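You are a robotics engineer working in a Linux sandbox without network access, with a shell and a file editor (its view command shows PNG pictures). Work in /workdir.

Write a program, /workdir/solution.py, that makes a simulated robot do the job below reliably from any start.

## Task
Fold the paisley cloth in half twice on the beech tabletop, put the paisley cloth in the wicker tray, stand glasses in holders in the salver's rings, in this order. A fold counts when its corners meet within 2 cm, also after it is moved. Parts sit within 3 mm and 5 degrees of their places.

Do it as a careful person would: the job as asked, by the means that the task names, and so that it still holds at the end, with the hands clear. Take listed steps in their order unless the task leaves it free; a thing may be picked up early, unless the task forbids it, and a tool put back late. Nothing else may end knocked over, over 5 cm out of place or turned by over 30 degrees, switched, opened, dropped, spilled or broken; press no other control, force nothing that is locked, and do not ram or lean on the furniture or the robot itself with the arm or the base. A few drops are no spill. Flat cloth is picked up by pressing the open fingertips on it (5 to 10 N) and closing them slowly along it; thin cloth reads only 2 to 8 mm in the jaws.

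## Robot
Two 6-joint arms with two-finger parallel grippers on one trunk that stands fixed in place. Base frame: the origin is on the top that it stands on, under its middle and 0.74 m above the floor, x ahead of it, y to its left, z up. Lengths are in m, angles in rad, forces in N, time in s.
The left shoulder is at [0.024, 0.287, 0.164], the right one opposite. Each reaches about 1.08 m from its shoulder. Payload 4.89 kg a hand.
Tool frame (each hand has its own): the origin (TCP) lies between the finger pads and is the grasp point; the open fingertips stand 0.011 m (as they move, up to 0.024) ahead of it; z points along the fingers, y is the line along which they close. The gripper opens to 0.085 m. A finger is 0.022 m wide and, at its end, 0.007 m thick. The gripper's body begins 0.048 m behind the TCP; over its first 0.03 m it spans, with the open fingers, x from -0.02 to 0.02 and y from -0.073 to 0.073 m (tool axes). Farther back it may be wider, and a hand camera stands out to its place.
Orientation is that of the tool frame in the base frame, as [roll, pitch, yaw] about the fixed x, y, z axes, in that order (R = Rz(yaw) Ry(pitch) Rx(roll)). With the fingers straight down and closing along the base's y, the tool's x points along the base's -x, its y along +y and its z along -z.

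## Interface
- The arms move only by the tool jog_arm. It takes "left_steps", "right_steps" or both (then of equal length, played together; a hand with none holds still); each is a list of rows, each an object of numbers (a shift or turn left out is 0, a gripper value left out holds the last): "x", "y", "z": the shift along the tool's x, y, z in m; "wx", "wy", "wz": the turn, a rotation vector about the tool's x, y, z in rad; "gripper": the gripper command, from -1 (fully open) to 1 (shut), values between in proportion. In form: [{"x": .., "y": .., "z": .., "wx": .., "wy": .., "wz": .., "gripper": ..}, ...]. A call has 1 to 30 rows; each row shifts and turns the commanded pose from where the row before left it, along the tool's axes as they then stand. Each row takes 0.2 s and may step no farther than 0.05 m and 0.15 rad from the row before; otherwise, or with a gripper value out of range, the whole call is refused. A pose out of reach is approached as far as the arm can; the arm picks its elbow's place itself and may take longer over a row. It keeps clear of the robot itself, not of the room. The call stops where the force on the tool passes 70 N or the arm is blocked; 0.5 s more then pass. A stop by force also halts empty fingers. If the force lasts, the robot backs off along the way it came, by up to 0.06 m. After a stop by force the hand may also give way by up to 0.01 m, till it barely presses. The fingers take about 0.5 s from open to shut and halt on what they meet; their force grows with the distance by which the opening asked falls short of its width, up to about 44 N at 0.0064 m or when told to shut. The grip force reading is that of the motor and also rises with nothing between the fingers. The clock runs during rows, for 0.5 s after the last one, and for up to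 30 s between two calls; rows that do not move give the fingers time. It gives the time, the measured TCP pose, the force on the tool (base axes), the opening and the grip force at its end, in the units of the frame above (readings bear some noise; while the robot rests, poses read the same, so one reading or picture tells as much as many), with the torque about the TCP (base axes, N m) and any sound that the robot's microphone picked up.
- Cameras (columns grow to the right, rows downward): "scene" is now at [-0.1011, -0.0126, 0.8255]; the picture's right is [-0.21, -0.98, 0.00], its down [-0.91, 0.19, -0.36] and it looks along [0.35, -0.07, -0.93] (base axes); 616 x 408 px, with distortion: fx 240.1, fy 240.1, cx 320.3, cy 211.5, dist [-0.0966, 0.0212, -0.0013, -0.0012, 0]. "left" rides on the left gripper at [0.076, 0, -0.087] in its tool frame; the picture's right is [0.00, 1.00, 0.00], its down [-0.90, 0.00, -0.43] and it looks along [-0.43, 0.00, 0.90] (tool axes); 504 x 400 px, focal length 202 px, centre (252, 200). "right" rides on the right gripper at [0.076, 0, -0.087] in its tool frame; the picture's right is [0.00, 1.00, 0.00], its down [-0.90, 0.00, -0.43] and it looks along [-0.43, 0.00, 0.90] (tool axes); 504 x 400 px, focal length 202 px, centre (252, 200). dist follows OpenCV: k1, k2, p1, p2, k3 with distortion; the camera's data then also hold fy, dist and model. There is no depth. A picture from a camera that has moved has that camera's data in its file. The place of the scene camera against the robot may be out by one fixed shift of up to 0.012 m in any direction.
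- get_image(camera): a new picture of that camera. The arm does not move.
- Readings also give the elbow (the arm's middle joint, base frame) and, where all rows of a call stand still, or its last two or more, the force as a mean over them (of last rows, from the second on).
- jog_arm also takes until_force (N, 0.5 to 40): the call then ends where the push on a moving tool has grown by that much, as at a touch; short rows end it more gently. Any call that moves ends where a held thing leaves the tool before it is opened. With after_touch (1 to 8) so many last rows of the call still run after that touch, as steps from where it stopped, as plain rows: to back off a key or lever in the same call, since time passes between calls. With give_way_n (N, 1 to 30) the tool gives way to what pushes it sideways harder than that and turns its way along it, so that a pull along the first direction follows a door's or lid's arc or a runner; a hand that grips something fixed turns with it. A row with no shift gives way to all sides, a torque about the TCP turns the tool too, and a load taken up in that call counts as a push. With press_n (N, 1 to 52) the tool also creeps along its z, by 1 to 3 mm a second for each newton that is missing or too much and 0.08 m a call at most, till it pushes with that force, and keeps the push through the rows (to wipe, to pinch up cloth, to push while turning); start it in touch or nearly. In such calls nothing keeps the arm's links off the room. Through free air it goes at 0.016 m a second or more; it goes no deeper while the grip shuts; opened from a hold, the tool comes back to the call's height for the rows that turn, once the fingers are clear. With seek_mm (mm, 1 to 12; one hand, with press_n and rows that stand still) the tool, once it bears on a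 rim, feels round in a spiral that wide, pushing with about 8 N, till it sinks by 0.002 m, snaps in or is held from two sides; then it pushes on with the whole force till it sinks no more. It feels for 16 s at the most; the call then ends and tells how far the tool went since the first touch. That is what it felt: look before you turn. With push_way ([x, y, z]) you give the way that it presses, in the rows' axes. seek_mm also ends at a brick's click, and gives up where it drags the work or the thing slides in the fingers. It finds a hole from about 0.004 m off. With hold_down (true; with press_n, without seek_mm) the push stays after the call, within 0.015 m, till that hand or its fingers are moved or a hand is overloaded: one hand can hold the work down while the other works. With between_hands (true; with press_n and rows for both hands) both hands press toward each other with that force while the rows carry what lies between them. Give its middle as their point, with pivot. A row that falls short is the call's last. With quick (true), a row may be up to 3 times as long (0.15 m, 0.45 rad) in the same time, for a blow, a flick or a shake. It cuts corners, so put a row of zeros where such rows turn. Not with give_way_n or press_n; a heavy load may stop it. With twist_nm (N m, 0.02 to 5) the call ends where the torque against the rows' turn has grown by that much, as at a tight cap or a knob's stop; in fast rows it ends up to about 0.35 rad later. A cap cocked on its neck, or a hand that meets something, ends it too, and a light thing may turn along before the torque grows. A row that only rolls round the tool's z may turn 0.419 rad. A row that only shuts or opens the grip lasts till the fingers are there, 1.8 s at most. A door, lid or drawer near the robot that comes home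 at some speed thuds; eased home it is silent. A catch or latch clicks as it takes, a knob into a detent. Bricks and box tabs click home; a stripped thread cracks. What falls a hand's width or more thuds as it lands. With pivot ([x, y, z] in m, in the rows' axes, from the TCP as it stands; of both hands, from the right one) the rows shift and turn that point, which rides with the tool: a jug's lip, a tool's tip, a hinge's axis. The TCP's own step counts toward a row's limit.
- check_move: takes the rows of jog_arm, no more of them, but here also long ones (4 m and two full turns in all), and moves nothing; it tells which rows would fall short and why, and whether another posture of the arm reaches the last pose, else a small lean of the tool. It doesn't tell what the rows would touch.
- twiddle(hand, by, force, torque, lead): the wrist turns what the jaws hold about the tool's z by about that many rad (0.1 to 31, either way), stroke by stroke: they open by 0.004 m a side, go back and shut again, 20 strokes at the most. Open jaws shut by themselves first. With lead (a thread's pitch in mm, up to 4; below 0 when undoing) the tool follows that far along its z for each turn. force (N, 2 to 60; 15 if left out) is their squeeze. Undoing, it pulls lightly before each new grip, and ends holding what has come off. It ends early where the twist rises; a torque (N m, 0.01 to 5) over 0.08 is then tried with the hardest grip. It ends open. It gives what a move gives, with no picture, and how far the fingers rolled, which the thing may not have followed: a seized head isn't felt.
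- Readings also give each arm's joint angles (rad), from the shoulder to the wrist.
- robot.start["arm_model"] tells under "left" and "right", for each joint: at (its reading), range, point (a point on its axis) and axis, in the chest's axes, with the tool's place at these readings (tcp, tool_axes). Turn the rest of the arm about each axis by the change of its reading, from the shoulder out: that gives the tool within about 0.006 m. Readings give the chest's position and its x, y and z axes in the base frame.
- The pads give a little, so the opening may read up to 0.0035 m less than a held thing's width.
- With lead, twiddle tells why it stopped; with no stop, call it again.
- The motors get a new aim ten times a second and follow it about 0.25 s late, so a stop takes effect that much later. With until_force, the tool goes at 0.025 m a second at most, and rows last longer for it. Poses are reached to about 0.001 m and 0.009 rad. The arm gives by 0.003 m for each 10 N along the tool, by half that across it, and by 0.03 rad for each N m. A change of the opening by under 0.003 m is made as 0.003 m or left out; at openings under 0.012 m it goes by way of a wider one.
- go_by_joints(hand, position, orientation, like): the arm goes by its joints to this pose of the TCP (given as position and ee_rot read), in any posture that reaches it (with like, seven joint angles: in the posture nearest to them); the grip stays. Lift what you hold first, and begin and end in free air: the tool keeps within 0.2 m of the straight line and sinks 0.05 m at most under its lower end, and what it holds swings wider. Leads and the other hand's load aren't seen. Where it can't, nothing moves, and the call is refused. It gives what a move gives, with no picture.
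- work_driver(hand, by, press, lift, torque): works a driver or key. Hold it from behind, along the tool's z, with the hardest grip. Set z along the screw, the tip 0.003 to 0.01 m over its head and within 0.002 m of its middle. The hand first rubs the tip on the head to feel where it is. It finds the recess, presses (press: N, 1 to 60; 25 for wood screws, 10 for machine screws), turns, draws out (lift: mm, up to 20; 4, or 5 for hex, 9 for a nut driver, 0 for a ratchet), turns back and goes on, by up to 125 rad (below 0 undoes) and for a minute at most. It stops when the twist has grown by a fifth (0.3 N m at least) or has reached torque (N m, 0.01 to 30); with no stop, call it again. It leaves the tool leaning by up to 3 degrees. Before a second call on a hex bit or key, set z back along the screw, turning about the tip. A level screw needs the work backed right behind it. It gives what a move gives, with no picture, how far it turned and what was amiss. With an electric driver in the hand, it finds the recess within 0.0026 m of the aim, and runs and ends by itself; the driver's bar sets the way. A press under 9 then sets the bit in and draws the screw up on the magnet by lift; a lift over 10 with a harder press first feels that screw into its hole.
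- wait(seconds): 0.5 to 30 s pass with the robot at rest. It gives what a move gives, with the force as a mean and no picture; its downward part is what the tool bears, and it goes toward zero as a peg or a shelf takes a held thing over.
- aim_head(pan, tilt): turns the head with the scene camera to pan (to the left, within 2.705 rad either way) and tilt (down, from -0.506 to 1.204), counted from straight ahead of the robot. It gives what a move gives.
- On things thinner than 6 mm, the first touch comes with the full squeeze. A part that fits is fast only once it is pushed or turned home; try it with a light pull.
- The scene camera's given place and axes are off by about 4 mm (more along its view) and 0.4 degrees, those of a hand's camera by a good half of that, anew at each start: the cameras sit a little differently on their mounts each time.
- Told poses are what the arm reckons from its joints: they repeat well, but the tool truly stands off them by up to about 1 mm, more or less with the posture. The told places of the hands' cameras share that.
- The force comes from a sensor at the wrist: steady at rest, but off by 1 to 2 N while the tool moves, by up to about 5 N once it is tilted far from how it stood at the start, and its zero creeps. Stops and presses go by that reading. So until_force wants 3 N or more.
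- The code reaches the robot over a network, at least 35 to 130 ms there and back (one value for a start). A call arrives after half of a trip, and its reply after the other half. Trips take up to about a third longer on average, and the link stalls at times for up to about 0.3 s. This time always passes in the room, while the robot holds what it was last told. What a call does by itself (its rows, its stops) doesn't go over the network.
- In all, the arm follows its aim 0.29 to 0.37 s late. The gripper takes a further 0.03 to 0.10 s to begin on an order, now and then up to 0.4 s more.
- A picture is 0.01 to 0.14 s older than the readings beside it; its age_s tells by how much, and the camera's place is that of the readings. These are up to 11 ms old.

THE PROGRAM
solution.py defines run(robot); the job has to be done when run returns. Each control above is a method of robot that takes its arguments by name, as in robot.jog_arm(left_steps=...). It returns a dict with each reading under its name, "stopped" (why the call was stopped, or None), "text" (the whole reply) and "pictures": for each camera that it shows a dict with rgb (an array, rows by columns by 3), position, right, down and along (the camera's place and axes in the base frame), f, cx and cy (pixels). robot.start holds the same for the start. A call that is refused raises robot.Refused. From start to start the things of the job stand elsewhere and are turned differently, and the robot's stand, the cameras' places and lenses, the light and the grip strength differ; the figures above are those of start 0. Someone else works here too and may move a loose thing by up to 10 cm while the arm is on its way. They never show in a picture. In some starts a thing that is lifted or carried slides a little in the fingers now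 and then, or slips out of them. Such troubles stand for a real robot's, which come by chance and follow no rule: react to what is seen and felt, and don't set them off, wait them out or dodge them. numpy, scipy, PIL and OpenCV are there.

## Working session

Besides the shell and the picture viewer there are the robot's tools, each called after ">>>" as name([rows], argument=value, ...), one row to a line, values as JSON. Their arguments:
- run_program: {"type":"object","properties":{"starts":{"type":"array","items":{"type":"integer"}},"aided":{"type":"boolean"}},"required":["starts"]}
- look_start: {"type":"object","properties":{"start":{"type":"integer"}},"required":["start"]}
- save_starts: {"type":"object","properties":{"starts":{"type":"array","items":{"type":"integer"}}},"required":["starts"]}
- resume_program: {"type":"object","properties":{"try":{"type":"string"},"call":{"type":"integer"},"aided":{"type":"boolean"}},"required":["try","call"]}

Start 0 reads:
time: 0.0
left_position: [0.5408, 0.1495, 0.3359]
left_ee_rot: [3.141, 0.0, -3.142]
left_force: [0.0, 0.0, 0.0]
left_torque: [0.0, 0.0, 0.0]
left_grip_width: 0.0853
left_finger_force: 0.1
left_joint angles: [0.267, 0.101, 0.0, 1.492, 1.593, 1.571, 0.267]
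left_elbow: [0.1, 0.402, 0.587]
right_position: [0.6622, -0.3681, 0.2852]
right_ee_rot: [3.142, 0.002, -3.141]
right_force: [0.0, 0.0, 0.0]
right_torque: [0.0, 0.0, 0.0]
right_grip_width: 0.0853
right_finger_force: 0.1
right_joint angles: [-0.138, 0.237, 0.0, 1.461, 1.7, 1.571, -0.138]
right_elbow: [0.1601, -0.427, 0.577]
chest position: [0.0, -0.0001, 0.1639]
chest axes: [[1.0, 0.0, 0.0], [0.0, 1.0, 0.0], [0.0, 0.0, 1.0]]
head pan, tilt: [-0.209, 1.206]
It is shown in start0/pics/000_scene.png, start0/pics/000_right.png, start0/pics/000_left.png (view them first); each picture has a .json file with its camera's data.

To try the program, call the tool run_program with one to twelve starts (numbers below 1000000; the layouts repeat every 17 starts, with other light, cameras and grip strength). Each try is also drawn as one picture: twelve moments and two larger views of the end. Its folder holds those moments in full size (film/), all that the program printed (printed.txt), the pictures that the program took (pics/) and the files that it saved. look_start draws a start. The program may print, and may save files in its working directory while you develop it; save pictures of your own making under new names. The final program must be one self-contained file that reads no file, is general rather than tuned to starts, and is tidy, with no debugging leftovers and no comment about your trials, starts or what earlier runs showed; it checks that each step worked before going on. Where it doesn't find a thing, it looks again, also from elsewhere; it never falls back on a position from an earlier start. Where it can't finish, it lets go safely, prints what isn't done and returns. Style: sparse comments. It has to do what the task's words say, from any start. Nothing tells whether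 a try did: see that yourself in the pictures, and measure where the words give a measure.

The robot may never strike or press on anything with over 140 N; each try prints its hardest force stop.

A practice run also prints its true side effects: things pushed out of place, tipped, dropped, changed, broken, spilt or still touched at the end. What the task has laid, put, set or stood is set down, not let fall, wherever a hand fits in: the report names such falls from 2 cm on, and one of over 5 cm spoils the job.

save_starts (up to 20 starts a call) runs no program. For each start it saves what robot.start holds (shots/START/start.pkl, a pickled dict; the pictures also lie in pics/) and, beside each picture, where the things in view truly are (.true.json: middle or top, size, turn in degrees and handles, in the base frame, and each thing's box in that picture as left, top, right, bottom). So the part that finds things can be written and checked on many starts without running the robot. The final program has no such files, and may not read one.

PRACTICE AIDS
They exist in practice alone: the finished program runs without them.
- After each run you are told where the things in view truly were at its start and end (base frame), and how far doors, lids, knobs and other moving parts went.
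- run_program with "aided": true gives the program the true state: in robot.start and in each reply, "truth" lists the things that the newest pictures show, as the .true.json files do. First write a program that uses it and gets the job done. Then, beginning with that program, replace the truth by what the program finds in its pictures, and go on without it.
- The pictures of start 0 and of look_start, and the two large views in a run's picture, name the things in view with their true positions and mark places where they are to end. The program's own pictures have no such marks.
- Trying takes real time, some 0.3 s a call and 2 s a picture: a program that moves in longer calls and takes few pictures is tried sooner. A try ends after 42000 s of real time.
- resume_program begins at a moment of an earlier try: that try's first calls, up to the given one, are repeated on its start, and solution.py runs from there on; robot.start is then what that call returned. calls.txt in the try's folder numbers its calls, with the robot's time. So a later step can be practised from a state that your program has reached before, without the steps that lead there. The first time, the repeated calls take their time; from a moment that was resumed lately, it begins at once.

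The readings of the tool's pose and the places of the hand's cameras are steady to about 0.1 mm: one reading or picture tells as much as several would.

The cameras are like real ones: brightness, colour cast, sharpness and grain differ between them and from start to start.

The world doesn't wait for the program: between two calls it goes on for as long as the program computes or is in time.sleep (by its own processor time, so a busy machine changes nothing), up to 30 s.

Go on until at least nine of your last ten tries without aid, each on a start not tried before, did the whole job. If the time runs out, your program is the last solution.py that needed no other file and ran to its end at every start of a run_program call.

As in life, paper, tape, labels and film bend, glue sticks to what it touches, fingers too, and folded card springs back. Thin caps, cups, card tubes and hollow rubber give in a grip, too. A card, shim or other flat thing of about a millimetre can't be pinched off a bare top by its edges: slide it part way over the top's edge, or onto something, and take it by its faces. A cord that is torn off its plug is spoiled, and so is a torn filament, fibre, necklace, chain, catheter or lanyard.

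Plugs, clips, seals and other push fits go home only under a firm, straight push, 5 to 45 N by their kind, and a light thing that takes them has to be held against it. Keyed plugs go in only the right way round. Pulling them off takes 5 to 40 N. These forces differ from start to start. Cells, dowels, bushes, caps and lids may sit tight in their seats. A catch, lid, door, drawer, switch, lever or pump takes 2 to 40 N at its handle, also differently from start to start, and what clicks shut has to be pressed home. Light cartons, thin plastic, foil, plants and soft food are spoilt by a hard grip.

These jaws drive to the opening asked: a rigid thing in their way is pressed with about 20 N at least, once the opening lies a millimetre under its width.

```bash
cd /workdir; ls -laR . | head -50; cat start0/pics/*.json; nproc; free -g; python3 -c "import sys,cv2,numpy,scipy; print(sys.version, cv2.__version__, numpy.__version__, scipy.__version__)"; pip list 2>/dev/null
```

```text
.:
total 16
drwxr-xr-x  4 agent agent 4096 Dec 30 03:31 .
drwxr-xr-x 22 root  root  4096 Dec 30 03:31 ..
drwxr-xr-x  2 agent agent 4096 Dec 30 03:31 pics
drwxr-xr-x  3 agent agent 4096 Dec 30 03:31 start0

./pics:
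total 8
drwxr-xr-x 2 agent agent 4096 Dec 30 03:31 .
drwxr-xr-x 4 agent agent 4096 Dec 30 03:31 ..

./start0:
total 12
drwxr-xr-x 3 agent agent 4096 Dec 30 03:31 .
drwxr-xr-x 4 agent agent 4096 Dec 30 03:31 ..
drwxr-xr-x 2 agent agent 4096 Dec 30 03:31 pics

./start0/pics:
total 984
drwxr-xr-x 2 agent agent   4096 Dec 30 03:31 .
drwxr-xr-x 3 agent agent   4096 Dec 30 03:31 ..
-rw-r--r-- 1 agent agent    196 Jan  1  1970 000_left.json
-rw-r--r-- 1 agent agent 298191 Jan  1  1970 000_left.png
-rw-r--r-- 1 agent agent    195 Jan  1  1970 000_right.json
-rw-r--r-- 1 agent agent 267162 Jan  1  1970 000_right.png
-rw-r--r-- 1 agent agent    280 Jan  1  1970 000_scene.json
-rw-r--r-- 1 agent agent 416765 Jan  1  1970 000_scene.png
{"position": [0.4654, 0.1482, 0.4235], "right": [-0.0002, 1.0, 0.0006], "down": [0.9026, -0.0001, 0.4304], "along": [0.4304, 0.0006, -0.9026], "f": 202.4, "cx": 252.0, "cy": 200.0, "age_s": 0.092}{"position": [0.5861, -0.3684, 0.372], "right": [0.0002, 1.0, 0.0003], "down": [0.9021, -0.0002, 0.4315], "along": [0.4315, 0.0002, -0.9021], "f": 202.4, "cx": 252.0, "cy": 200.0, "age_s": 0.113}{"position": [-0.1011, -0.0126, 0.8255], "right": [-0.2085, -0.978, 0.0], "down": [-0.9134, 0.1948, -0.3574], "along": [0.3496, -0.0745, -0.9339], "f": 240.1, "cx": 320.3, "cy": 211.5, "fy": 240.1, "dist": [-0.0966, 0.0212, -0.0013, -0.0012, 0], "model": "radial", "age_s": 0.086}2
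               total        used        free      shared  buff/cache   available
Mem:               3           0           3           0           0           3
Swap:              0           0           0
3.13.15 (main, Aug  5 2026, 12:25:43) [GCC 15.3.0] 4.12.0 2.3.5 1.16.1
```

View /workdir/start0/pics/000_scene.png

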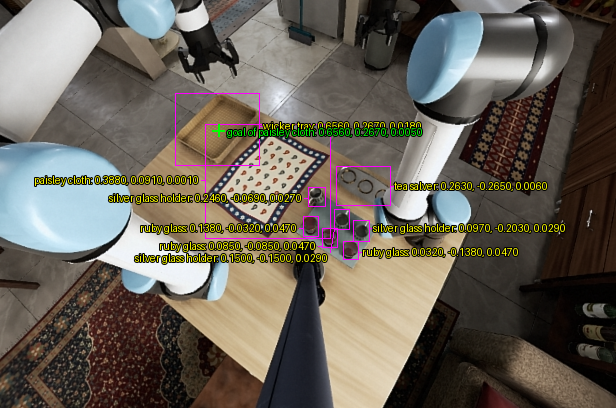

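View /workdir/start0/pics/000_right.png

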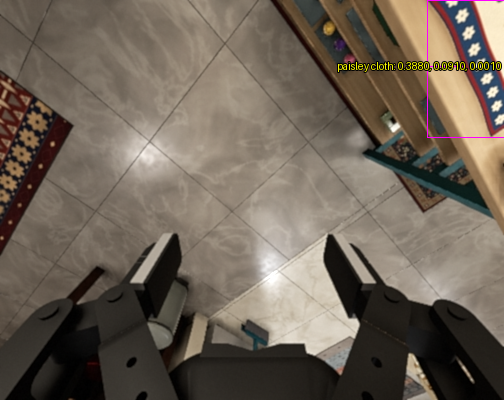

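View /workdir/start0/pics/000_left.png

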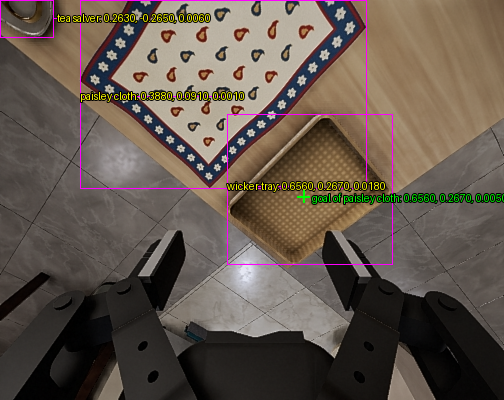

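>>> save_starts(starts=[0,1,2,3,4,5,6,7,8,9,10,11,12,13,14,15,16])

```text
shots/0: start.pkl, pics/000_scene.true.json, pics/000_right.true.json, pics/000_left.true.json
shots/1: start.pkl, pics/000_scene.true.json, pics/000_right.true.json, pics/000_left.true.json
shots/2: start.pkl, pics/000_scene.true.json, pics/000_right.true.json, pics/000_left.true.json
shots/3: start.pkl, pics/000_scene.true.json, pics/000_right.true.json, pics/000_left.true.json
shots/4: start.pkl, pics/000_scene.true.json, pics/000_right.true.json, pics/000_left.true.json
shots/5: start.pkl, pics/000_scene.true.json, pics/000_right.true.json, pics/000_left.true.json
shots/6: start.pkl, pics/000_scene.true.json, pics/000_right.true.json, pics/000_left.true.json
shots/7: start.pkl, pics/000_scene.true.json, pics/000_right.true.json, pics/000_left.true.json
shots/8: start.pkl, pics/000_scene.true.json, pics/000_right.true.json, pics/000_left.true.json
shots/9: start.pkl, pics/000_scene.true.json, pics/000_right.true.json, pics/000_left.true.json
shots/10: start.pkl, pics/000_scene.true.json, pics/000_right.true.json, pics/000_left.true.json
shots/11: start.pkl, pics/000_scene.true.json, pics/000_right.true.json, pics/000_left.true.json
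shots/12: start.pkl, pics/000_scene.true.json, pics/000_right.true.json, pics/000_left.true.json
shots/13: start.pkl, pics/000_scene.true.json, pics/000_right.true.json, pics/000_left.true.json
shots/14: start.pkl, pics/000_scene.true.json, pics/000_right.true.json, pics/000_left.true.json
shots/15: start.pkl, pics/000_scene.true.json, pics/000_right.true.json, pics/000_left.true.json
shots/16: start.pkl, pics/000_scene.true.json, pics/000_right.true.json, pics/000_left.true.json
```

>>> look_start(start=1)

```text
time: 0.0
left_position: [0.5545, 0.0874, 0.3404]
left_ee_rot: [-3.142, 0.0, -3.14]
left_force: [0.0, 0.0, 0.0]
left_torque: [0.0, 0.0, 0.0]
left_grip_width: 0.0851
left_finger_force: 0.0
left_joint angles: [0.365, 0.209, 0.0, 1.354, 1.564, 1.571, 0.367]
left_elbow: [0.1399, 0.382, 0.58]
right_position: [0.6514, -0.4, 0.2609]
right_ee_rot: [-3.142, 0.002, -3.142]
right_force: [0.0, 0.0, 0.0]
right_torque: [0.0, 0.0, 0.0]
right_grip_width: 0.0851
right_finger_force: 0.0
right_joint angles: [-0.195, 0.216, 0.0, 1.55, 1.768, 1.571, -0.195]
right_elbow: [0.151, -0.4311, 0.5789]
chest position: [0.0, -0.0001, 0.164]
chest axes: [[1.0, 0.0004, 0.0], [-0.0004, 1.0, 0.0], [0.0, 0.0, 1.0]]
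head pan, tilt: [-0.321, 1.204]
pictures: runs/002_start1/pics/000_scene.png, runs/002_start1/pics/000_right.png, runs/002_start1/pics/000_left.png
```

```bash
cd /workdir; for f in shots/0/pics/*.true.json; do echo $f; cat $f; echo; done; python3 -c "
import pickle
s=pickle.load(open('shots/0/start.pkl','rb'))
for k,v in s.items():
    if k=='pictures':
        for c,p in v.items(): print(c,{a:(b if a!='rgb' else b.shape) for a,b in p.items()})
    else: print(k,repr(v))
"
```

```text
shots/0/pics/000_left.true.json
{"time_s": 0.0, "things": [{"name": "paisley cloth", "centre": [0.388, 0.091, 0.001], "corners": [[0.637, 0.052, 0.001], [0.351, 0.336, 0.001], [0.142, 0.119, 0.001], [0.428, -0.165, 0.001]], "top_z": 0.002, "own_corners": [[0.428, -0.165, 0.001], [0.637, 0.052, 0.001], [0.351, 0.336, 0.001], [0.142, 0.119, 0.001]], "lies_open": 1.0, "box": [80, 0, 366, 188]}, {"name": "beech tabletop", "top": [0.177, 0.106, 0.0], "size": [0.78, 1.18], "yaw": -45.0}, {"name": "bread tray", "top": [0.656, 0.267, 0.005], "size": [0.222, 0.272], "yaw": 47.0}, {"name": "tea salver", "centre": [0.263, -0.265, 0.006], "size": [0.234, 0.104, 0.011], "yaw": 44.0, "tilt": 0, "foot_top_z": [0.0, 0.011], "box": [0, 0, 53, 37]}, {"name": "silver glass holder", "centre": [0.097, -0.203, 0.029], "size": [0.047, 0.072, 0.042], "yaw": 45.0, "tilt": 0, "foot_top_z": [0.008, 0.05]}, {"name": "ruby glass", "centre": [0.032, -0.138, 0.047], "size": [0.047, 0.045, 0.078], "yaw": 45.0, "tilt": 0, "foot_top_z": [0.008, 0.086]}, {"name": "silver glass holder", "centre": [0.15, -0.15, 0.029], "size": [0.047, 0.072, 0.042], "yaw": 45.0, "tilt": 0, "foot_top_z": [0.008, 0.05]}, {"name": "ruby glass", "centre": [0.085, -0.085, 0.047], "size": [0.047, 0.045, 0.078], "yaw": 45.0, "tilt": 0, "foot_top_z":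 [0.008, 0.086]}, {"name": "silver glass holder", "centre": [0.246, -0.069, 0.027], "size": [0.047, 0.072, 0.042], "yaw": -135.0, "tilt": 18, "foot_top_z": [-0.001, 0.054]}, {"name": "ruby glass", "centre": [0.138, -0.032, 0.047], "size": [0.047, 0.045, 0.078], "yaw": 45.0, "tilt": 0, "foot_top_z": [0.008, 0.086]}, {"name": "wicker tray", "centre": [0.656, 0.267, 0.018], "size": [0.23, 0.28, 0.035], "yaw": 47.0, "tilt": 0, "foot_top_z": [0.0, 0.035], "box": [227, 114, 392, 264]}]}
shots/0/pics/000_right.true.json
{"time_s": 0.0, "things": [{"name": "paisley cloth", "centre": [0.388, 0.091, 0.001], "corners": [[0.637, 0.052, 0.001], [0.351, 0.336, 0.001], [0.142, 0.119, 0.001], [0.428, -0.165, 0.001]], "top_z": 0.002, "own_corners": [[0.428, -0.165, 0.001], [0.637, 0.052, 0.001], [0.351, 0.336, 0.001], [0.142, 0.119, 0.001]], "lies_open": 1.0, "box": [427, 0, 504, 137]}, {"name": "beech tabletop", "top": [0.177, 0.106, 0.0], "size": [0.78, 1.18], "yaw": -45.0}, {"name": "bread tray", "top": [0.656, 0.267, 0.005], "size": [0.222, 0.272], "yaw": 47.0}, {"name": "tea salver", "centre": [0.263, -0.265, 0.006], "size": [0.234, 0.104, 0.011], "yaw": 44.0, "tilt": 0, "foot_top_z": [0.0, 0.011]}, {"name": "silver glass holder", "centre": [0.097, -0.203, 0.029], "size": [0.047, 0.072, 0.042], "yaw": 45.0, "tilt": 0, "foot_top_z": [0.008, 0.05]}, {"name": "ruby glass", "centre": [0.032, -0.138, 0.047], "size": [0.047, 0.045, 0.078], "yaw": 45.0, "tilt": 0, "foot_top_z": [0.008, 0.086]}, {"name": "silver glass holder", "centre": [0.15, -0.15, 0.029], "size": [0.047, 0.072, 0.042], "yaw": 45.0, "tilt": 0, "foot_top_z": [0.008, 0.05]}, {"name": "ruby glass", "centre": [0.085, -0.085, 0.047], "size": [0.047, 0.045, 0.078], "yaw": 45.0, "tilt": 0, "foot_top_z": [0.008, 0.086]}, {"name":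 "silver glass holder", "centre": [0.246, -0.069, 0.027], "size": [0.047, 0.072, 0.042], "yaw": -135.0, "tilt": 18, "foot_top_z": [-0.001, 0.054]}, {"name": "ruby glass", "centre": [0.138, -0.032, 0.047], "size": [0.047, 0.045, 0.078], "yaw": 45.0, "tilt": 0, "foot_top_z": [0.008, 0.086]}, {"name": "wicker tray", "centre": [0.656, 0.267, 0.018], "size": [0.23, 0.28, 0.035], "yaw": 47.0, "tilt": 0, "foot_top_z": [0.0, 0.035]}]}
shots/0/pics/000_scene.true.json
{"time_s": 0.0, "things": [{"name": "paisley cloth", "centre": [0.388, 0.091, 0.001], "corners": [[0.637, 0.052, 0.001], [0.351, 0.336, 0.001], [0.142, 0.119, 0.001], [0.428, -0.165, 0.001]], "top_z": 0.002, "own_corners": [[0.428, -0.165, 0.001], [0.637, 0.052, 0.001], [0.351, 0.336, 0.001], [0.142, 0.119, 0.001]], "lies_open": 1.0, "box": [205, 124, 330, 238]}, {"name": "beech tabletop", "top": [0.177, 0.106, 0.0], "size": [0.78, 1.18], "yaw": -45.0}, {"name": "bread tray", "top": [0.656, 0.267, 0.005], "size": [0.222, 0.272], "yaw": 47.0}, {"name": "tea salver", "centre": [0.263, -0.265, 0.006], "size": [0.234, 0.104, 0.011], "yaw": 44.0, "tilt": 0, "foot_top_z": [0.0, 0.011], "box": [336, 166, 390, 205]}, {"name": "silver glass holder", "centre": [0.097, -0.203, 0.029], "size": [0.047, 0.072, 0.042], "yaw": 45.0, "tilt": 0, "foot_top_z": [0.008, 0.05], "box": [353, 220, 369, 241]}, {"name": "ruby glass", "centre": [0.032, -0.138, 0.047], "size": [0.047, 0.045, 0.078], "yaw": 45.0, "tilt": 0, "foot_top_z": [0.008, 0.086], "box": [343, 241, 358, 259]}, {"name": "silver glass holder", "centre": [0.15, -0.15, 0.029], "size": [0.047, 0.072, 0.042], "yaw": 45.0, "tilt": 0, "foot_top_z": [0.008, 0.05], "box": [334, 209, 349, 229]}, {"name": "ruby glass", "centre": [0.085, -0.085, 0.047], "size": [0.047, 0.045, 0.078],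 "yaw": 45.0, "tilt": 0, "foot_top_z": [0.008, 0.086], "box": [322, 228, 337, 247]}, {"name": "silver glass holder", "centre": [0.246, -0.069, 0.027], "size": [0.047, 0.072, 0.042], "yaw": -135.0, "tilt": 18, "foot_top_z": [-0.001, 0.054], "box": [308, 187, 325, 206]}, {"name": "ruby glass", "centre": [0.138, -0.032, 0.047], "size": [0.047, 0.045, 0.078], "yaw": 45.0, "tilt": 0, "foot_top_z": [0.008, 0.086], "box": [303, 216, 318, 236]}, {"name": "wicker tray", "centre": [0.656, 0.267, 0.018], "size": [0.23, 0.28, 0.035], "yaw": 47.0, "tilt": 0, "foot_top_z": [0.0, 0.035], "box": [175, 93, 259, 165]}]}
stopped None
text 'time: 0.0\nleft_position: [0.5408, 0.1495, 0.3359]\nleft_ee_rot: [3.141, 0.0, -3.142]\nleft_force: [0.0, 0.0, 0.0]\nleft_torque: [0.0, 0.0, 0.0]\nleft_grip_width: 0.0853\nleft_finger_force: 0.1\nleft_joint angles: [0.267, 0.101, 0.0, 1.492, 1.593, 1.571, 0.267]\nleft_elbow: [0.1, 0.402, 0.587]\nright_position: [0.6622, -0.3681, 0.2852]\nright_ee_rot: [3.142, 0.002, -3.141]\nright_force: [0.0, 0.0, 0.0]\nright_torque: [0.0, 0.0, 0.0]\nright_grip_width: 0.0853\nright_finger_force: 0.1\nright_joint angles: [-0.138, 0.237, 0.0, 1.461, 1.7, 1.571, -0.138]\nright_elbow: [0.1601, -0.427, 0.577]\nchest position: [0.0, -0.0001, 0.1639]\nchest axes: [[1.0, 0.0, 0.0], [0.0, 1.0, 0.0], [0.0, 0.0, 1.0]]\nhead pan, tilt: [-0.209, 1.206]'
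time 0.0
left_position [0.5408, 0.1495, 0.3359]
left_ee_rot [3.141, 0.0, -3.142]
left_force [0.0, 0.0, 0.0]
left_torque [0.0, 0.0, 0.0]
left_grip_width 0.0853
left_finger_force 0.1
left_joint angles [0.267, 0.101, 0.0, 1.492, 1.593, 1.571, 0.267]
left_elbow [0.1, 0.402, 0.587]
right_position [0.6622, -0.3681, 0.2852]
right_ee_rot [3.142, 0.002, -3.141]
right_force [0.0, 0.0, 0.0]
right_torque [0.0, 0.0, 0.0]
right_grip_width 0.0853
right_finger_force 0.1
right_joint angles [-0.138, 0.237, 0.0, 1.461, 1.7, 1.571, -0.138]
right_elbow [0.1601, -0.427, 0.577]
chest position [0.0, -0.0001, 0.1639]
chest axes [[1.0, 0.0, 0.0], [0.0, 1.0, 0.0], [0.0, 0.0, 1.0]]
head pan, tilt [-0.209, 1.206]
scene {'position': array([-0.1011, -0.0126,  0.8255]), 'right': array([-0.2085, -0.978 ,  0.    ]), 'down': array([-0.9134,  0.1948, -0.3574]), 'along': array([ 0.3496, -0.0745, -0.9339]), 'f': 240.1, 'cx': 320.3, 'cy': 211.5, 'fy': 240.1, 'dist': array([-0.0966,  0.0212, -0.0013, -0.0012,  0.    ]), 'model': 'radial', 'age_s': 0.086, 'rgb': (408, 616, 3)}
right {'position': array([ 0.5861, -0.3684,  0.372 ]), 'right': array([2.e-04, 1.e+00, 3.e-04]), 'down': array([ 9.021e-01, -2.000e-04,  4.315e-01]), 'along': array([ 4.315e-01,  2.000e-04, -9.021e-01]), 'f': 202.4, 'cx': 252.0, 'cy': 200.0, 'age_s': 0.113, 'rgb': (400, 504, 3)}
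left {'position': array([0.4654, 0.1482, 0.4235]), 'right': array([-2.e-04,  1.e+00,  6.e-04]), 'down': array([ 9.026e-01, -1.000e-04,  4.304e-01]), 'along': array([ 4.304e-01,  6.000e-04, -9.026e-01]), 'f': 202.4, 'cx': 252.0, 'cy': 200.0, 'age_s': 0.092, 'rgb': (400, 504, 3)}
arm_model {'left': {'at': [0.26704, 0.10193, 0.0, 1.49138, 1.59349, 1.5708, 0.26738], 'range': [[-2.96706, 2.96706], [-1.65806, 1.95477], [0.0, 0.0], [0.03491, 2.86234], [-1.15192, 4.76475], [-2.96706, 2.96706], [-3.05433, 3.05433]], 'point': [[0.06, 0.42, 0.0], [0.0236, 0.2869, 0.0], [0.0236, 0.2869, 0.0], [0.0998, 0.4018, 0.4228], [0.4778, 0.2984, 0.414], [0.4443, 0.1759, 0.414], [0.5408, 0.1495, 0.314]], 'axis': [[0.0, 0.0, -1.0], [0.2639, 0.9645, 0.0], [0.0, 0.0, 0.0], [0.2639, 0.9645, 0.0], [-0.2639, -0.9645, 0.0], [0.9645, -0.2639, 0.0002], [-0.0002, 0.0001, 1.0]], 'slides': [False, False, False, False, False, False, False], 'tcp': [0.5408, 0.1495, 0.172], 'tool_axes': [[-1.0, -0.0002, -0.0002], [-0.0002, 1.0, -0.0001], [0.0002, -0.0001, -1.0]]}, 'right': {'at': [-0.13806, 0.23824, 0.0, 1.46049, 1.69978, 1.5708, -0.13788], 'range': [[-2.96706, 2.96706], [-1.65806, 1.95477], [0.0, 0.0], [0.03491, 2.86234], [-1.15192, 4.76475], [-2.96706, 2.96706], [-3.05433, 3.05433]], 'point': [[0.06, -0.42, 0.0], [0.079, -0.2833, 0.0], [0.079, -0.2833, 0.0], [0.1603, -0.4269, 0.413], [0.5454, -0.4803, 0.3631], [0.5629, -0.3545, 0.3631], [0.662, -0.3683, 0.2632]], 'axis': [[0.0, 0.0, 1.0], [0.1376, 0.9905, 0.0], [0.0, 0.0, 0.0], [0.1376, 0.9905, 0.0], [-0.1376, -0.9905, 0.0], [-0.9905, 0.1376, -0.0011], [0.0011, -0.0001, -1.0]], 'slides': [False, False, False, False, False, False, False], 'tcp': [0.6622, -0.3683, 0.1211], 'tool_axes': [[-1.0, 0.0001, -0.0011], [0.0001, 1.0, -0.0001], [0.0011, -0.0001, -1.0]]}}
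```

View /workdir/runs/002_start1/pics/000_scene.png

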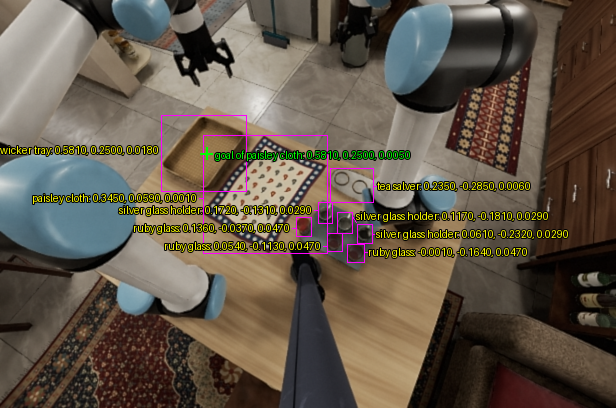

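```bash
cd /workdir; mkdir -p dev; cat > dev/summ.py <<'E'
import json,pickle,numpy as np,cv2
ims=[]
for s in range(17):
    t=json.load(open(f'shots/{s}/pics/000_scene.true.json'))
    st=pickle.load(open(f'shots/{s}/start.pkl','rb'))
    print('---',s,st['left_position'],st['right_position'],st['head pan, tilt'],st['pictures']['scene']['position'],st['pictures']['scene']['f'],st['pictures']['left']['f'],st['pictures']['left']['rgb'].shape, st['arm_model']['left']['point'][0])
    for th in t['things']:
        if 'corners' in th:
            c=np.array(th['own_corners']);print(th['name'],th['centre'],np.round(np.linalg.norm(c-np.roll(c,-1,0),axis=1),3),np.round(np.degrees(np.arctan2(*(c[1]-c[0])[1::-1]))))
        else: print('  ',th['name'],th.get('centre',th.get('top')),th['size'],th['yaw'],th.get('tilt'),th.get('foot_top_z'))
    im=st['pictures']['scene']['rgb']
    ims.append(cv2.resize(im[70:300,140:440,::-1],None,fx=2,fy=2,interpolation=cv2.INTER_CUBIC))
ims.append(ims[0]*0)
for k in range(2):
    cv2.imwrite(f'dev/m{k}.png',np.vstack([np.hstack(ims[k*9+i*3:k*9+i*3+3]) for i in range(3)]))
E
python3 dev/summ.py
```

```text
--- 0 [0.5408, 0.1495, 0.3359] [0.6622, -0.3681, 0.2852] [-0.209, 1.206] [-0.1011 -0.0126  0.8255] 240.1 202.4 (400, 504, 3) [0.06, 0.42, 0.0]
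paisley cloth [0.388, 0.091, 0.001] [0.301 0.403 0.301 0.403] 46.0
   beech tabletop [0.177, 0.106, 0.0] [0.78, 1.18] -45.0 None None
   bread tray [0.656, 0.267, 0.005] [0.222, 0.272] 47.0 None None
   tea salver [0.263, -0.265, 0.006] [0.234, 0.104, 0.011] 44.0 0 [0.0, 0.011]
   silver glass holder [0.097, -0.203, 0.029] [0.047, 0.072, 0.042] 45.0 0 [0.008, 0.05]
   ruby glass [0.032, -0.138, 0.047] [0.047, 0.045, 0.078] 45.0 0 [0.008, 0.086]
   silver glass holder [0.15, -0.15, 0.029] [0.047, 0.072, 0.042] 45.0 0 [0.008, 0.05]
   ruby glass [0.085, -0.085, 0.047] [0.047, 0.045, 0.078] 45.0 0 [0.008, 0.086]
   silver glass holder [0.246, -0.069, 0.027] [0.047, 0.072, 0.042] -135.0 18 [-0.001, 0.054]
   ruby glass [0.138, -0.032, 0.047] [0.047, 0.045, 0.078] 45.0 0 [0.008, 0.086]
   wicker tray [0.656, 0.267, 0.018] [0.23, 0.28, 0.035] 47.0 0 [0.0, 0.035]
--- 1 [0.5545, 0.0874, 0.3404] [0.6514, -0.4, 0.2609] [-0.321, 1.204] [-0.1027 -0.0191  0.8255] 240.1 202.4 (400, 504, 3) [0.06, 0.42, 0.0]
paisley cloth [0.345, 0.059, 0.001] [0.302 0.402 0.302 0.402] 42.0
   beech tabletop [0.141, 0.071, 0.0] [0.78, 1.18] -45.0 None None
   bread tray [0.581, 0.25, 0.005] [0.222, 0.272] 45.0 None None
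   tea salver [0.235, -0.285, 0.006] [0.234, 0.104, 0.011] 44.0 0 [0.0, 0.011]
   silver glass holder [0.061, -0.232, 0.029] [0.047, 0.072, 0.042] 42.0 0 [0.008, 0.05]
   ruby glass [-0.001, -0.164, 0.047] [0.047, 0.045, 0.078] 42.0 0 [0.008, 0.086]
   silver glass holder [0.117, -0.181, 0.029] [0.047, 0.072, 0.042] 42.0 0 [0.008, 0.05]
   ruby glass [0.054, -0.113, 0.047] [0.047, 0.045, 0.078] 42.0 0 [0.008, 0.086]
   silver glass holder [0.172, -0.131, 0.029] [0.047, 0.072, 0.042] 42.0 0 [0.008, 0.05]
   ruby glass [0.136, -0.037, 0.047] [0.047, 0.045, 0.078] 133.0 0 [0.008, 0.086]
   wicker tray [0.581, 0.25, 0.018] [0.23, 0.28, 0.035] 45.0 0 [0.0, 0.035]
--- 2 [0.6435, 0.0652, 0.2355] [0.5428, -0.3793, 0.263] [-0.295, 1.185] [-0.1007 -0.0181  0.8267] 240.1 202.4 (400, 504, 3) [0.06, 0.42, 0.0]
paisley cloth [0.317, 0.037, 0.001] [0.301 0.403 0.302 0.403] 45.0
   beech tabletop [0.141, 0.071, 0.0] [0.78, 1.18] -45.0 None None
   bread tray [0.607, 0.226, 0.005] [0.222, 0.272] 53.0 None None
   tea salver [0.212, -0.3, 0.006] [0.234, 0.104, 0.011] 44.0 0 [0.0, 0.011]
   silver glass holder [0.062, -0.239, 0.029] [0.047, 0.072, 0.042] 45.0 0 [0.008, 0.05]
   ruby glass [-0.003, -0.173, 0.047] [0.047, 0.045, 0.078] 45.0 0 [0.008, 0.086]
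   silver glass holder [0.115, -0.186, 0.029] [0.047, 0.072, 0.042] 45.0 0 [0.008, 0.05]
   ruby glass [0.05, -0.12, 0.047] [0.047, 0.045, 0.078] 45.0 0 [0.008, 0.086]
   silver glass holder [0.168, -0.133, 0.029] [0.047, 0.072, 0.042] 45.0 0 [0.008, 0.05]
   ruby glass [0.103, -0.067, 0.047] [0.047, 0.045, 0.078] 45.0 0 [0.008, 0.086]
   wicker tray [0.607, 0.226, 0.018] [0.23, 0.28, 0.035] 53.0 0 [0.0, 0.035]
--- 3 [0.6349, 0.3313, 0.3294] [0.5023, -0.2499, 0.2867] [0.433, 1.201] [-0.1049  0.0254  0.8258] 240.1 202.4 (400, 504, 3) [0.06, 0.42, 0.0]
paisley cloth [0.398, 0.133, 0.001] [0.301 0.403 0.302 0.402] 41.0
   beech tabletop [0.212, 0.141, 0.0] [0.78, 1.18] -45.0 None None
   bread tray [0.66, 0.312, 0.005] [0.222, 0.272] 33.0 None None
   tea salver [0.282, -0.232, 0.006] [0.234, 0.104, 0.011] 46.0 0 [0.0, 0.011]
   silver glass holder [0.138, -0.156, 0.029] [0.047, 0.072, 0.042] 42.0 0 [0.008, 0.05]
   ruby glass [0.076, -0.087, 0.047] [0.047, 0.045, 0.078] 42.0 0 [0.008, 0.086]
   silver glass holder [0.194, -0.106, 0.029] [0.047, 0.072, 0.042] 42.0 0 [0.008, 0.05]
   ruby glass [0.132, -0.037, 0.047] [0.047, 0.045, 0.078] 42.0 0 [0.008, 0.086]
   silver glass holder [0.25, -0.056, 0.029] [0.047, 0.072, 0.042] 42.0 0 [0.008, 0.05]
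   ruby glass [0.188, 0.013, 0.047] [0.047, 0.045, 0.078] 42.0 0 [0.008, 0.086]
   wicker tray [0.66, 0.312, 0.018] [0.23, 0.28, 0.035] 33.0 0 [0.0, 0.035]
--- 4 [0.5612, 0.0123, 0.244] [0.55, -0.5083, 0.2335] [-0.319, 1.197] [-0.102  -0.0191  0.8261] 240.1 202.4 (400, 504, 3) [0.06, 0.42, 0.0]
paisley cloth [0.328, 0.078, 0.001] [0.302 0.402 0.302 0.402] 42.0
   beech tabletop [0.141, 0.071, 0.0] [0.78, 1.18] -45.0 None None
   bread tray [0.594, 0.212, 0.005] [0.222, 0.272] 43.0 None None
   tea salver [0.217, -0.307, 0.006] [0.234, 0.104, 0.011] 43.0 0 [0.0, 0.011]
   silver glass holder [0.062, -0.239, 0.029] [0.047, 0.072, 0.042] 45.0 0 [0.008, 0.05]
   ruby glass [-0.003, -0.173, 0.047] [0.047, 0.045, 0.078] 45.0 0 [0.008, 0.086]
   silver glass holder [0.115, -0.186, 0.029] [0.047, 0.072, 0.042] 45.0 0 [0.008, 0.05]
   ruby glass [0.05, -0.12, 0.047] [0.047, 0.045, 0.078] 45.0 0 [0.008, 0.086]
   silver glass holder [0.168, -0.133, 0.029] [0.047, 0.072, 0.042] 45.0 0 [0.008, 0.05]
   ruby glass [0.103, -0.067, 0.047] [0.047, 0.045, 0.078] 45.0 0 [0.008, 0.086]
   wicker tray [0.594, 0.212, 0.018] [0.23, 0.28, 0.035] 43.0 0 [0.0, 0.035]
--- 5 [0.5485, 0.1194, 0.326] [0.609, -0.4185, 0.2579] [-0.258, 1.21] [-0.102  -0.0154  0.8254] 240.1 202.4 (400, 504, 3) [0.06, 0.42, 0.0]
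paisley cloth [0.353, 0.098, 0.001] [0.301 0.403 0.301 0.403] 51.0
   beech tabletop [0.177, 0.106, 0.0] [0.78, 1.18] -45.0 None None
   bread tray [0.633, 0.243, 0.005] [0.222, 0.272] 44.0 None None
   tea salver [0.255, -0.26, 0.006] [0.234, 0.104, 0.011] 42.0 0 [0.0, 0.011]
   silver glass holder [0.097, -0.203, 0.029] [0.047, 0.072, 0.042] 45.0 0 [0.008, 0.05]
   ruby glass [0.032, -0.138, 0.047] [0.047, 0.045, 0.078] 45.0 0 [0.008, 0.086]
   silver glass holder [0.15, -0.15, 0.029] [0.047, 0.072, 0.042] 45.0 0 [0.008, 0.05]
   ruby glass [0.085, -0.085, 0.047] [0.047, 0.045, 0.078] 45.0 0 [0.008, 0.086]
   silver glass holder [0.203, -0.097, 0.029] [0.047, 0.072, 0.042] 45.0 0 [0.008, 0.05]
   ruby glass [0.138, -0.032, 0.047] [0.047, 0.045, 0.078] 45.0 0 [0.008, 0.086]
   wicker tray [0.633, 0.243, 0.018] [0.23, 0.28, 0.035] 44.0 0 [0.0, 0.035]
--- 6 [0.5448, 0.1334, 0.3162] [0.6182, -0.4542, 0.2439] [-0.323, 1.192] [-0.1018 -0.0195  0.8263] 240.1 202.4 (400, 504, 3) [0.06, 0.42, 0.0]
paisley cloth [0.325, 0.076, 0.001] [0.302 0.403 0.301 0.402] 49.0
   beech tabletop [0.141, 0.071, 0.0] [0.78, 1.18] -45.0 None None
   bread tray [0.599, 0.249, 0.005] [0.222, 0.272] 44.0 None None
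   tea salver [0.243, -0.269, 0.006] [0.234, 0.104, 0.011] 49.0 0 [0.0, 0.011]
   silver glass holder [0.062, -0.239, 0.029] [0.047, 0.072, 0.042] 45.0 0 [0.008, 0.05]
   ruby glass [-0.003, -0.173, 0.047] [0.047, 0.045, 0.078] 45.0 0 [0.008, 0.086]
   silver glass holder [0.115, -0.186, 0.029] [0.047, 0.072, 0.042] 45.0 0 [0.008, 0.05]
   ruby glass [0.05, -0.12, 0.047] [0.047, 0.045, 0.078] 45.0 0 [0.008, 0.086]
   silver glass holder [0.168, -0.133, 0.029] [0.047, 0.072, 0.042] 45.0 0 [0.008, 0.05]
   ruby glass [0.103, -0.067, 0.047] [0.047, 0.045, 0.078] 45.0 0 [0.008, 0.086]
   wicker tray [0.599, 0.249, 0.018] [0.23, 0.28, 0.035] 44.0 0 [0.0, 0.035]
--- 7 [0.558, 0.0578, 0.3254] [0.6112, -0.4763, 0.2753] [-0.281, 1.197] [-0.1014 -0.017   0.826 ] 240.1 202.4 (400, 504, 3) [0.06, 0.42, 0.0]
paisley cloth [0.331, 0.088, 0.001] [0.302 0.403 0.302 0.403] 48.0
   beech tabletop [0.141, 0.071, 0.0] [0.78, 1.18] -45.0 None None
   bread tray [0.584, 0.254, 0.005] [0.222, 0.272] 35.0 None None
   tea salver [0.205, -0.276, 0.006] [0.234, 0.104, 0.011] 45.0 0 [0.0, 0.011]
   silver glass holder [0.062, -0.239, 0.029] [0.047, 0.072, 0.042] 45.0 0 [0.008, 0.05]
   ruby glass [-0.003, -0.173, 0.047] [0.047, 0.045, 0.078] 45.0 0 [0.008, 0.086]
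   silver glass holder [0.115, -0.186, 0.029] [0.047, 0.072, 0.042] 45.0 0 [0.008, 0.05]
   ruby glass [0.05, -0.12, 0.047] [0.047, 0.045, 0.078] 45.0 0 [0.008, 0.086]
   silver glass holder [0.168, -0.133, 0.029] [0.047, 0.072, 0.042] 45.0 0 [0.008, 0.05]
   ruby glass [0.103, -0.067, 0.047] [0.047, 0.045, 0.078] 45.0 0 [0.008, 0.086]
   wicker tray [0.584, 0.254, 0.018] [0.23, 0.28, 0.035] 35.0 0 [0.0, 0.035]
--- 8 [0.537, 0.163, 0.331] [0.6926, -0.4085, 0.249] [-0.319, 1.192] [-0.1017 -0.0192  0.8263] 240.1 202.4 (400, 504, 3) [0.06, 0.42, 0.0]
paisley cloth [0.347, 0.067, 0.001] [0.302 0.403 0.302 0.403] 42.0
   beech tabletop [0.141, 0.071, 0.0] [0.78, 1.18] -45.0 None None
   bread tray [0.58, 0.274, 0.005] [0.222, 0.272] 48.0 None None
   tea salver [0.236, -0.276, 0.006] [0.234, 0.104, 0.011] 44.0 0 [0.0, 0.011]
   silver glass holder [0.062, -0.239, 0.029] [0.047, 0.072, 0.042] 45.0 0 [0.008, 0.05]
   ruby glass [-0.004, -0.173, 0.047] [0.047, 0.045, 0.078] 45.0 0 [0.008, 0.086]
   silver glass holder [0.115, -0.186, 0.029] [0.047, 0.072, 0.042] 45.0 0 [0.008, 0.05]
   ruby glass [0.049, -0.12, 0.047] [0.047, 0.045, 0.078] 45.0 0 [0.008, 0.086]
   silver glass holder [0.2, -0.086, 0.025] [0.047, 0.072, 0.042] -161.0 19 [-0.006, 0.056]
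   ruby glass [0.16, 0.025, 0.021] [0.047, 0.045, 0.078] -45.0 86 [-0.013, 0.056]
   wicker tray [0.58, 0.274, 0.018] [0.23, 0.28, 0.035] 48.0 0 [0.0, 0.035]
--- 9 [0.555, 0.0833, 0.322] [0.5801, -0.4003, 0.2711] [-0.304, 1.203] [-0.1022 -0.0181  0.8258] 240.1 202.4 (400, 504, 3) [0.06, 0.42, 0.0]
paisley cloth [0.314, 0.062, 0.001] [0.301 0.403 0.302 0.402] 41.0
   beech tabletop [0.141, 0.071, 0.0] [0.78, 1.18] -45.0 None None
   bread tray [0.599, 0.223, 0.005] [0.222, 0.272] 40.0 None None
   tea salver [0.239, -0.259, 0.006] [0.234, 0.104, 0.011] 44.0 0 [0.0, 0.011]
   silver glass holder [0.061, -0.236, 0.029] [0.047, 0.072, 0.042] 44.0 0 [0.008, 0.05]
   ruby glass [-0.004, -0.17, 0.047] [0.047, 0.045, 0.078] 44.0 0 [0.008, 0.086]
   silver glass holder [0.114, -0.184, 0.029] [0.047, 0.072, 0.042] 44.0 0 [0.008, 0.05]
   ruby glass [0.05, -0.118, 0.047] [0.047, 0.045, 0.078] 44.0 0 [0.008, 0.086]
   silver glass holder [0.168, -0.132, 0.029] [0.047, 0.072, 0.042] 44.0 0 [0.008, 0.05]
   ruby glass [0.104, -0.065, 0.047] [0.047, 0.045, 0.078] 44.0 0 [0.008, 0.086]
   wicker tray [0.599, 0.223, 0.018] [0.23, 0.28, 0.035] 40.0 0 [0.0, 0.035]
--- 10 [0.5659, 0.202, 0.2833] [0.5844, -0.264, 0.2473] [-0.251, 1.218] [-0.1027 -0.0147  0.8248] 240.1 202.4 (400, 504, 3) [0.06, 0.42, 0.0]
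paisley cloth [0.374, 0.078, 0.001] [0.301 0.403 0.301 0.403] 44.0
   beech tabletop [0.177, 0.106, 0.0] [0.78, 1.18] -45.0 None None
   bread tray [0.627, 0.269, 0.005] [0.222, 0.272] 59.0 None None
   tea salver [0.253, -0.272, 0.006] [0.234, 0.104, 0.011] 47.0 0 [0.0, 0.011]
   silver glass holder [0.079, -0.212, 0.029] [0.047, 0.072, 0.042] 38.0 0 [0.008, 0.05]
   ruby glass [0.021, -0.139, 0.047] [0.047, 0.045, 0.078] 38.0 0 [0.008, 0.086]
   silver glass holder [0.137, -0.165, 0.029] [0.047, 0.072, 0.042] 38.0 0 [0.008, 0.05]
   ruby glass [0.08, -0.093, 0.047] [0.047, 0.045, 0.078] 38.0 0 [0.008, 0.086]
   silver glass holder [0.241, -0.096, 0.027] [0.047, 0.072, 0.042] -125.0 16 [-0.002, 0.056]
   ruby glass [0.233, 0.009, 0.021] [0.047, 0.045, 0.078] 138.0 87 [-0.01, 0.053]
   wicker tray [0.627, 0.269, 0.018] [0.23, 0.28, 0.035] 59.0 0 [0.0, 0.035]
--- 11 [0.543, 0.1408, 0.3391] [0.6581, -0.4153, 0.27] [-0.323, 1.206] [-0.1029 -0.0191  0.8255] 240.1 202.4 (400, 504, 3) [0.06, 0.42, 0.0]
paisley cloth [0.338, 0.081, 0.001] [0.302 0.403 0.302 0.403] 42.0
   beech tabletop [0.141, 0.071, 0.0] [0.78, 1.18] -45.0 None None
   bread tray [0.591, 0.251, 0.005] [0.222, 0.272] 52.0 None None
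   tea salver [0.224, -0.288, 0.006] [0.234, 0.104, 0.011] 48.0 0 [0.0, 0.011]
   silver glass holder [0.062, -0.239, 0.029] [0.047, 0.072, 0.042] 45.0 0 [0.008, 0.05]
   ruby glass [-0.004, -0.173, 0.047] [0.047, 0.045, 0.078] 45.0 0 [0.008, 0.086]
   silver glass holder [0.115, -0.186, 0.029] [0.047, 0.072, 0.042] 45.0 0 [0.008, 0.05]
   ruby glass [0.049, -0.12, 0.047] [0.047, 0.045, 0.078] 45.0 0 [0.008, 0.086]
   silver glass holder [0.227, -0.102, 0.023] [0.047, 0.072, 0.042] 98.0 15 [-0.008, 0.055]
   ruby glass [0.179, 0.006, 0.022] [0.047, 0.045, 0.078] -58.0 86 [-0.013, 0.057]
   wicker tray [0.591, 0.251, 0.018] [0.23, 0.28, 0.035] 52.0 0 [0.0, 0.035]
--- 12 [0.6051, 0.3005, 0.2385] [0.6709, -0.2904, 0.2753] [-0.216, 1.194] [-0.1002 -0.0131  0.8261] 240.1 202.4 (400, 504, 3) [0.06, 0.42, 0.0]
paisley cloth [0.422, 0.132, 0.001] [0.301 0.403 0.301 0.403] 47.0
   beech tabletop [0.212, 0.141, 0.0] [0.78, 1.18] -45.0 None None
   bread tray [0.679, 0.31, 0.005] [0.222, 0.272] 46.0 None None
   tea salver [0.302, -0.196, 0.006] [0.234, 0.104, 0.011] 40.0 0 [0.0, 0.011]
   silver glass holder [0.133, -0.168, 0.029] [0.047, 0.072, 0.042] 45.0 0 [0.008, 0.05]
   ruby glass [0.067, -0.103, 0.047] [0.047, 0.045, 0.078] 45.0 0 [0.008, 0.086]
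   silver glass holder [0.186, -0.115, 0.029] [0.047, 0.072, 0.042] 45.0 0 [0.008, 0.05]
   ruby glass [0.12, -0.049, 0.047] [0.047, 0.045, 0.078] 45.0 0 [0.008, 0.086]
   silver glass holder [0.239, -0.062, 0.029] [0.047, 0.072, 0.042] 45.0 0 [0.008, 0.05]
   ruby glass [0.233, 0.091, 0.022] [0.047, 0.045, 0.078] -54.0 86 [-0.013, 0.057]
   wicker tray [0.679, 0.31, 0.018] [0.23, 0.28, 0.035] 46.0 0 [0.0, 0.035]
--- 13 [0.5303, 0.1844, 0.3351] [0.6108, -0.2239, 0.2484] [0.454, 1.211] [-0.1064  0.0262  0.8252] 240.1 202.4 (400, 504, 3) [0.06, 0.42, 0.0]
paisley cloth [0.398, 0.139, 0.001] [0.302 0.404 0.301 0.403] 51.0
   beech tabletop [0.212, 0.141, 0.0] [0.78, 1.18] -45.0 None None
   bread tray [0.668, 0.293, 0.005] [0.222, 0.272] 46.0 None None
   tea salver [0.28, -0.238, 0.006] [0.234, 0.104, 0.011] 46.0 0 [0.0, 0.011]
   silver glass holder [0.144, -0.15, 0.029] [0.047, 0.072, 0.042] 44.0 0 [0.008, 0.05]
   ruby glass [0.08, -0.083, 0.047] [0.047, 0.045, 0.078] 44.0 0 [0.008, 0.086]
   silver glass holder [0.198, -0.097, 0.029] [0.047, 0.072, 0.042] 44.0 0 [0.008, 0.05]
   ruby glass [0.134, -0.031, 0.047] [0.047, 0.045, 0.078] 44.0 0 [0.008, 0.086]
   silver glass holder [0.252, -0.045, 0.029] [0.047, 0.072, 0.042] 44.0 0 [0.008, 0.05]
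   ruby glass [0.188, 0.021, 0.047] [0.047, 0.045, 0.078] 44.0 0 [0.008, 0.086]
   wicker tray [0.668, 0.293, 0.018] [0.23, 0.28, 0.035] 46.0 0 [0.0, 0.035]
--- 14 [0.6206, 0.3512, 0.2758] [0.5062, -0.2417, 0.2922] [0.342, 1.196] [-0.1025  0.0205  0.8262] 240.1 202.4 (400, 504, 3) [0.06, 0.42, 0.0]
paisley cloth [0.411, 0.138, 0.001] [0.301 0.403 0.301 0.403] 39.0
   beech tabletop [0.212, 0.141, 0.0] [0.78, 1.18] -45.0 None None
   bread tray [0.696, 0.291, 0.005] [0.222, 0.272] 44.0 None None
   tea salver [0.291, -0.205, 0.006] [0.234, 0.104, 0.011] 42.0 0 [0.0, 0.011]
   silver glass holder [0.133, -0.168, 0.029] [0.047, 0.072, 0.042] 45.0 0 [0.008, 0.05]
   ruby glass [0.067, -0.103, 0.047] [0.047, 0.045, 0.078] 45.0 0 [0.008, 0.086]
   silver glass holder [0.186, -0.115, 0.029] [0.047, 0.072, 0.042] 45.0 0 [0.008, 0.05]
   ruby glass [0.12, -0.049, 0.047] [0.047, 0.045, 0.078] 45.0 0 [0.008, 0.086]
   silver glass holder [0.239, -0.062, 0.029] [0.047, 0.072, 0.042] 45.0 0 [0.008, 0.05]
   ruby glass [0.173, 0.004, 0.047] [0.047, 0.045, 0.078] 45.0 0 [0.008, 0.086]
   wicker tray [0.696, 0.291, 0.018] [0.23, 0.28, 0.035] 44.0 0 [0.0, 0.035]
--- 15 [0.5313, 0.1806, 0.3383] [0.5275, -0.1913, 0.2981] [0.41, 1.196] [-0.104   0.0243  0.8261] 240.1 202.4 (400, 504, 3) [0.06, 0.42, 0.0]
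paisley cloth [0.405, 0.097, 0.001] [0.302 0.402 0.301 0.403] 42.0
   beech tabletop [0.212, 0.141, 0.0] [0.78, 1.18] -45.0 None None
   bread tray [0.676, 0.307, 0.005] [0.222, 0.272] 46.0 None None
   tea salver [0.288, -0.235, 0.006] [0.234, 0.104, 0.011] 42.0 0 [0.0, 0.011]
   silver glass holder [0.133, -0.168, 0.029] [0.047, 0.072, 0.042] 45.0 0 [0.008, 0.05]
   ruby glass [0.067, -0.103, 0.047] [0.047, 0.045, 0.078] 45.0 0 [0.008, 0.086]
   silver glass holder [0.186, -0.115, 0.029] [0.047, 0.072, 0.042] 45.0 0 [0.008, 0.05]
   ruby glass [0.12, -0.049, 0.047] [0.047, 0.045, 0.078] 45.0 0 [0.008, 0.086]
   silver glass holder [0.239, -0.062, 0.029] [0.047, 0.072, 0.042] 45.0 0 [0.008, 0.05]
   ruby glass [0.173, 0.004, 0.047] [0.047, 0.045, 0.078] 45.0 0 [0.008, 0.086]
   wicker tray [0.676, 0.307, 0.018] [0.23, 0.28, 0.035] 46.0 0 [0.0, 0.035]
--- 16 [0.5606, 0.0311, 0.2746] [0.4838, -0.4171, 0.2752] [-0.281, 1.187] [-0.1005 -0.0172  0.8266] 240.1 202.4 (400, 504, 3) [0.06, 0.42, 0.0]
paisley cloth [0.354, 0.056, 0.001] [0.302 0.402 0.302 0.402] 42.0
   beech tabletop [0.141, 0.071, 0.0] [0.78, 1.18] -45.0 None None
   bread tray [0.604, 0.22, 0.005] [0.222, 0.272] 54.0 None None
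   tea salver [0.215, -0.275, 0.006] [0.234, 0.104, 0.011] 44.0 0 [0.0, 0.011]
   silver glass holder [0.062, -0.239, 0.029] [0.047, 0.072, 0.042] 45.0 0 [0.008, 0.05]
   ruby glass [-0.003, -0.173, 0.047] [0.047, 0.045, 0.078] 45.0 0 [0.008, 0.086]
   silver glass holder [0.115, -0.186, 0.029] [0.047, 0.072, 0.042] 45.0 0 [0.008, 0.05]
   ruby glass [0.05, -0.12, 0.047] [0.047, 0.045, 0.078] 45.0 0 [0.008, 0.086]
   silver glass holder [0.168, -0.133, 0.029] [0.047, 0.072, 0.042] 45.0 0 [0.008, 0.05]
   ruby glass [0.103, -0.067, 0.047] [0.047, 0.045, 0.078] 45.0 0 [0.008, 0.086]
   wicker tray [0.604, 0.22, 0.018] [0.23, 0.28, 0.035] 54.0 0 [0.0, 0.035]
```

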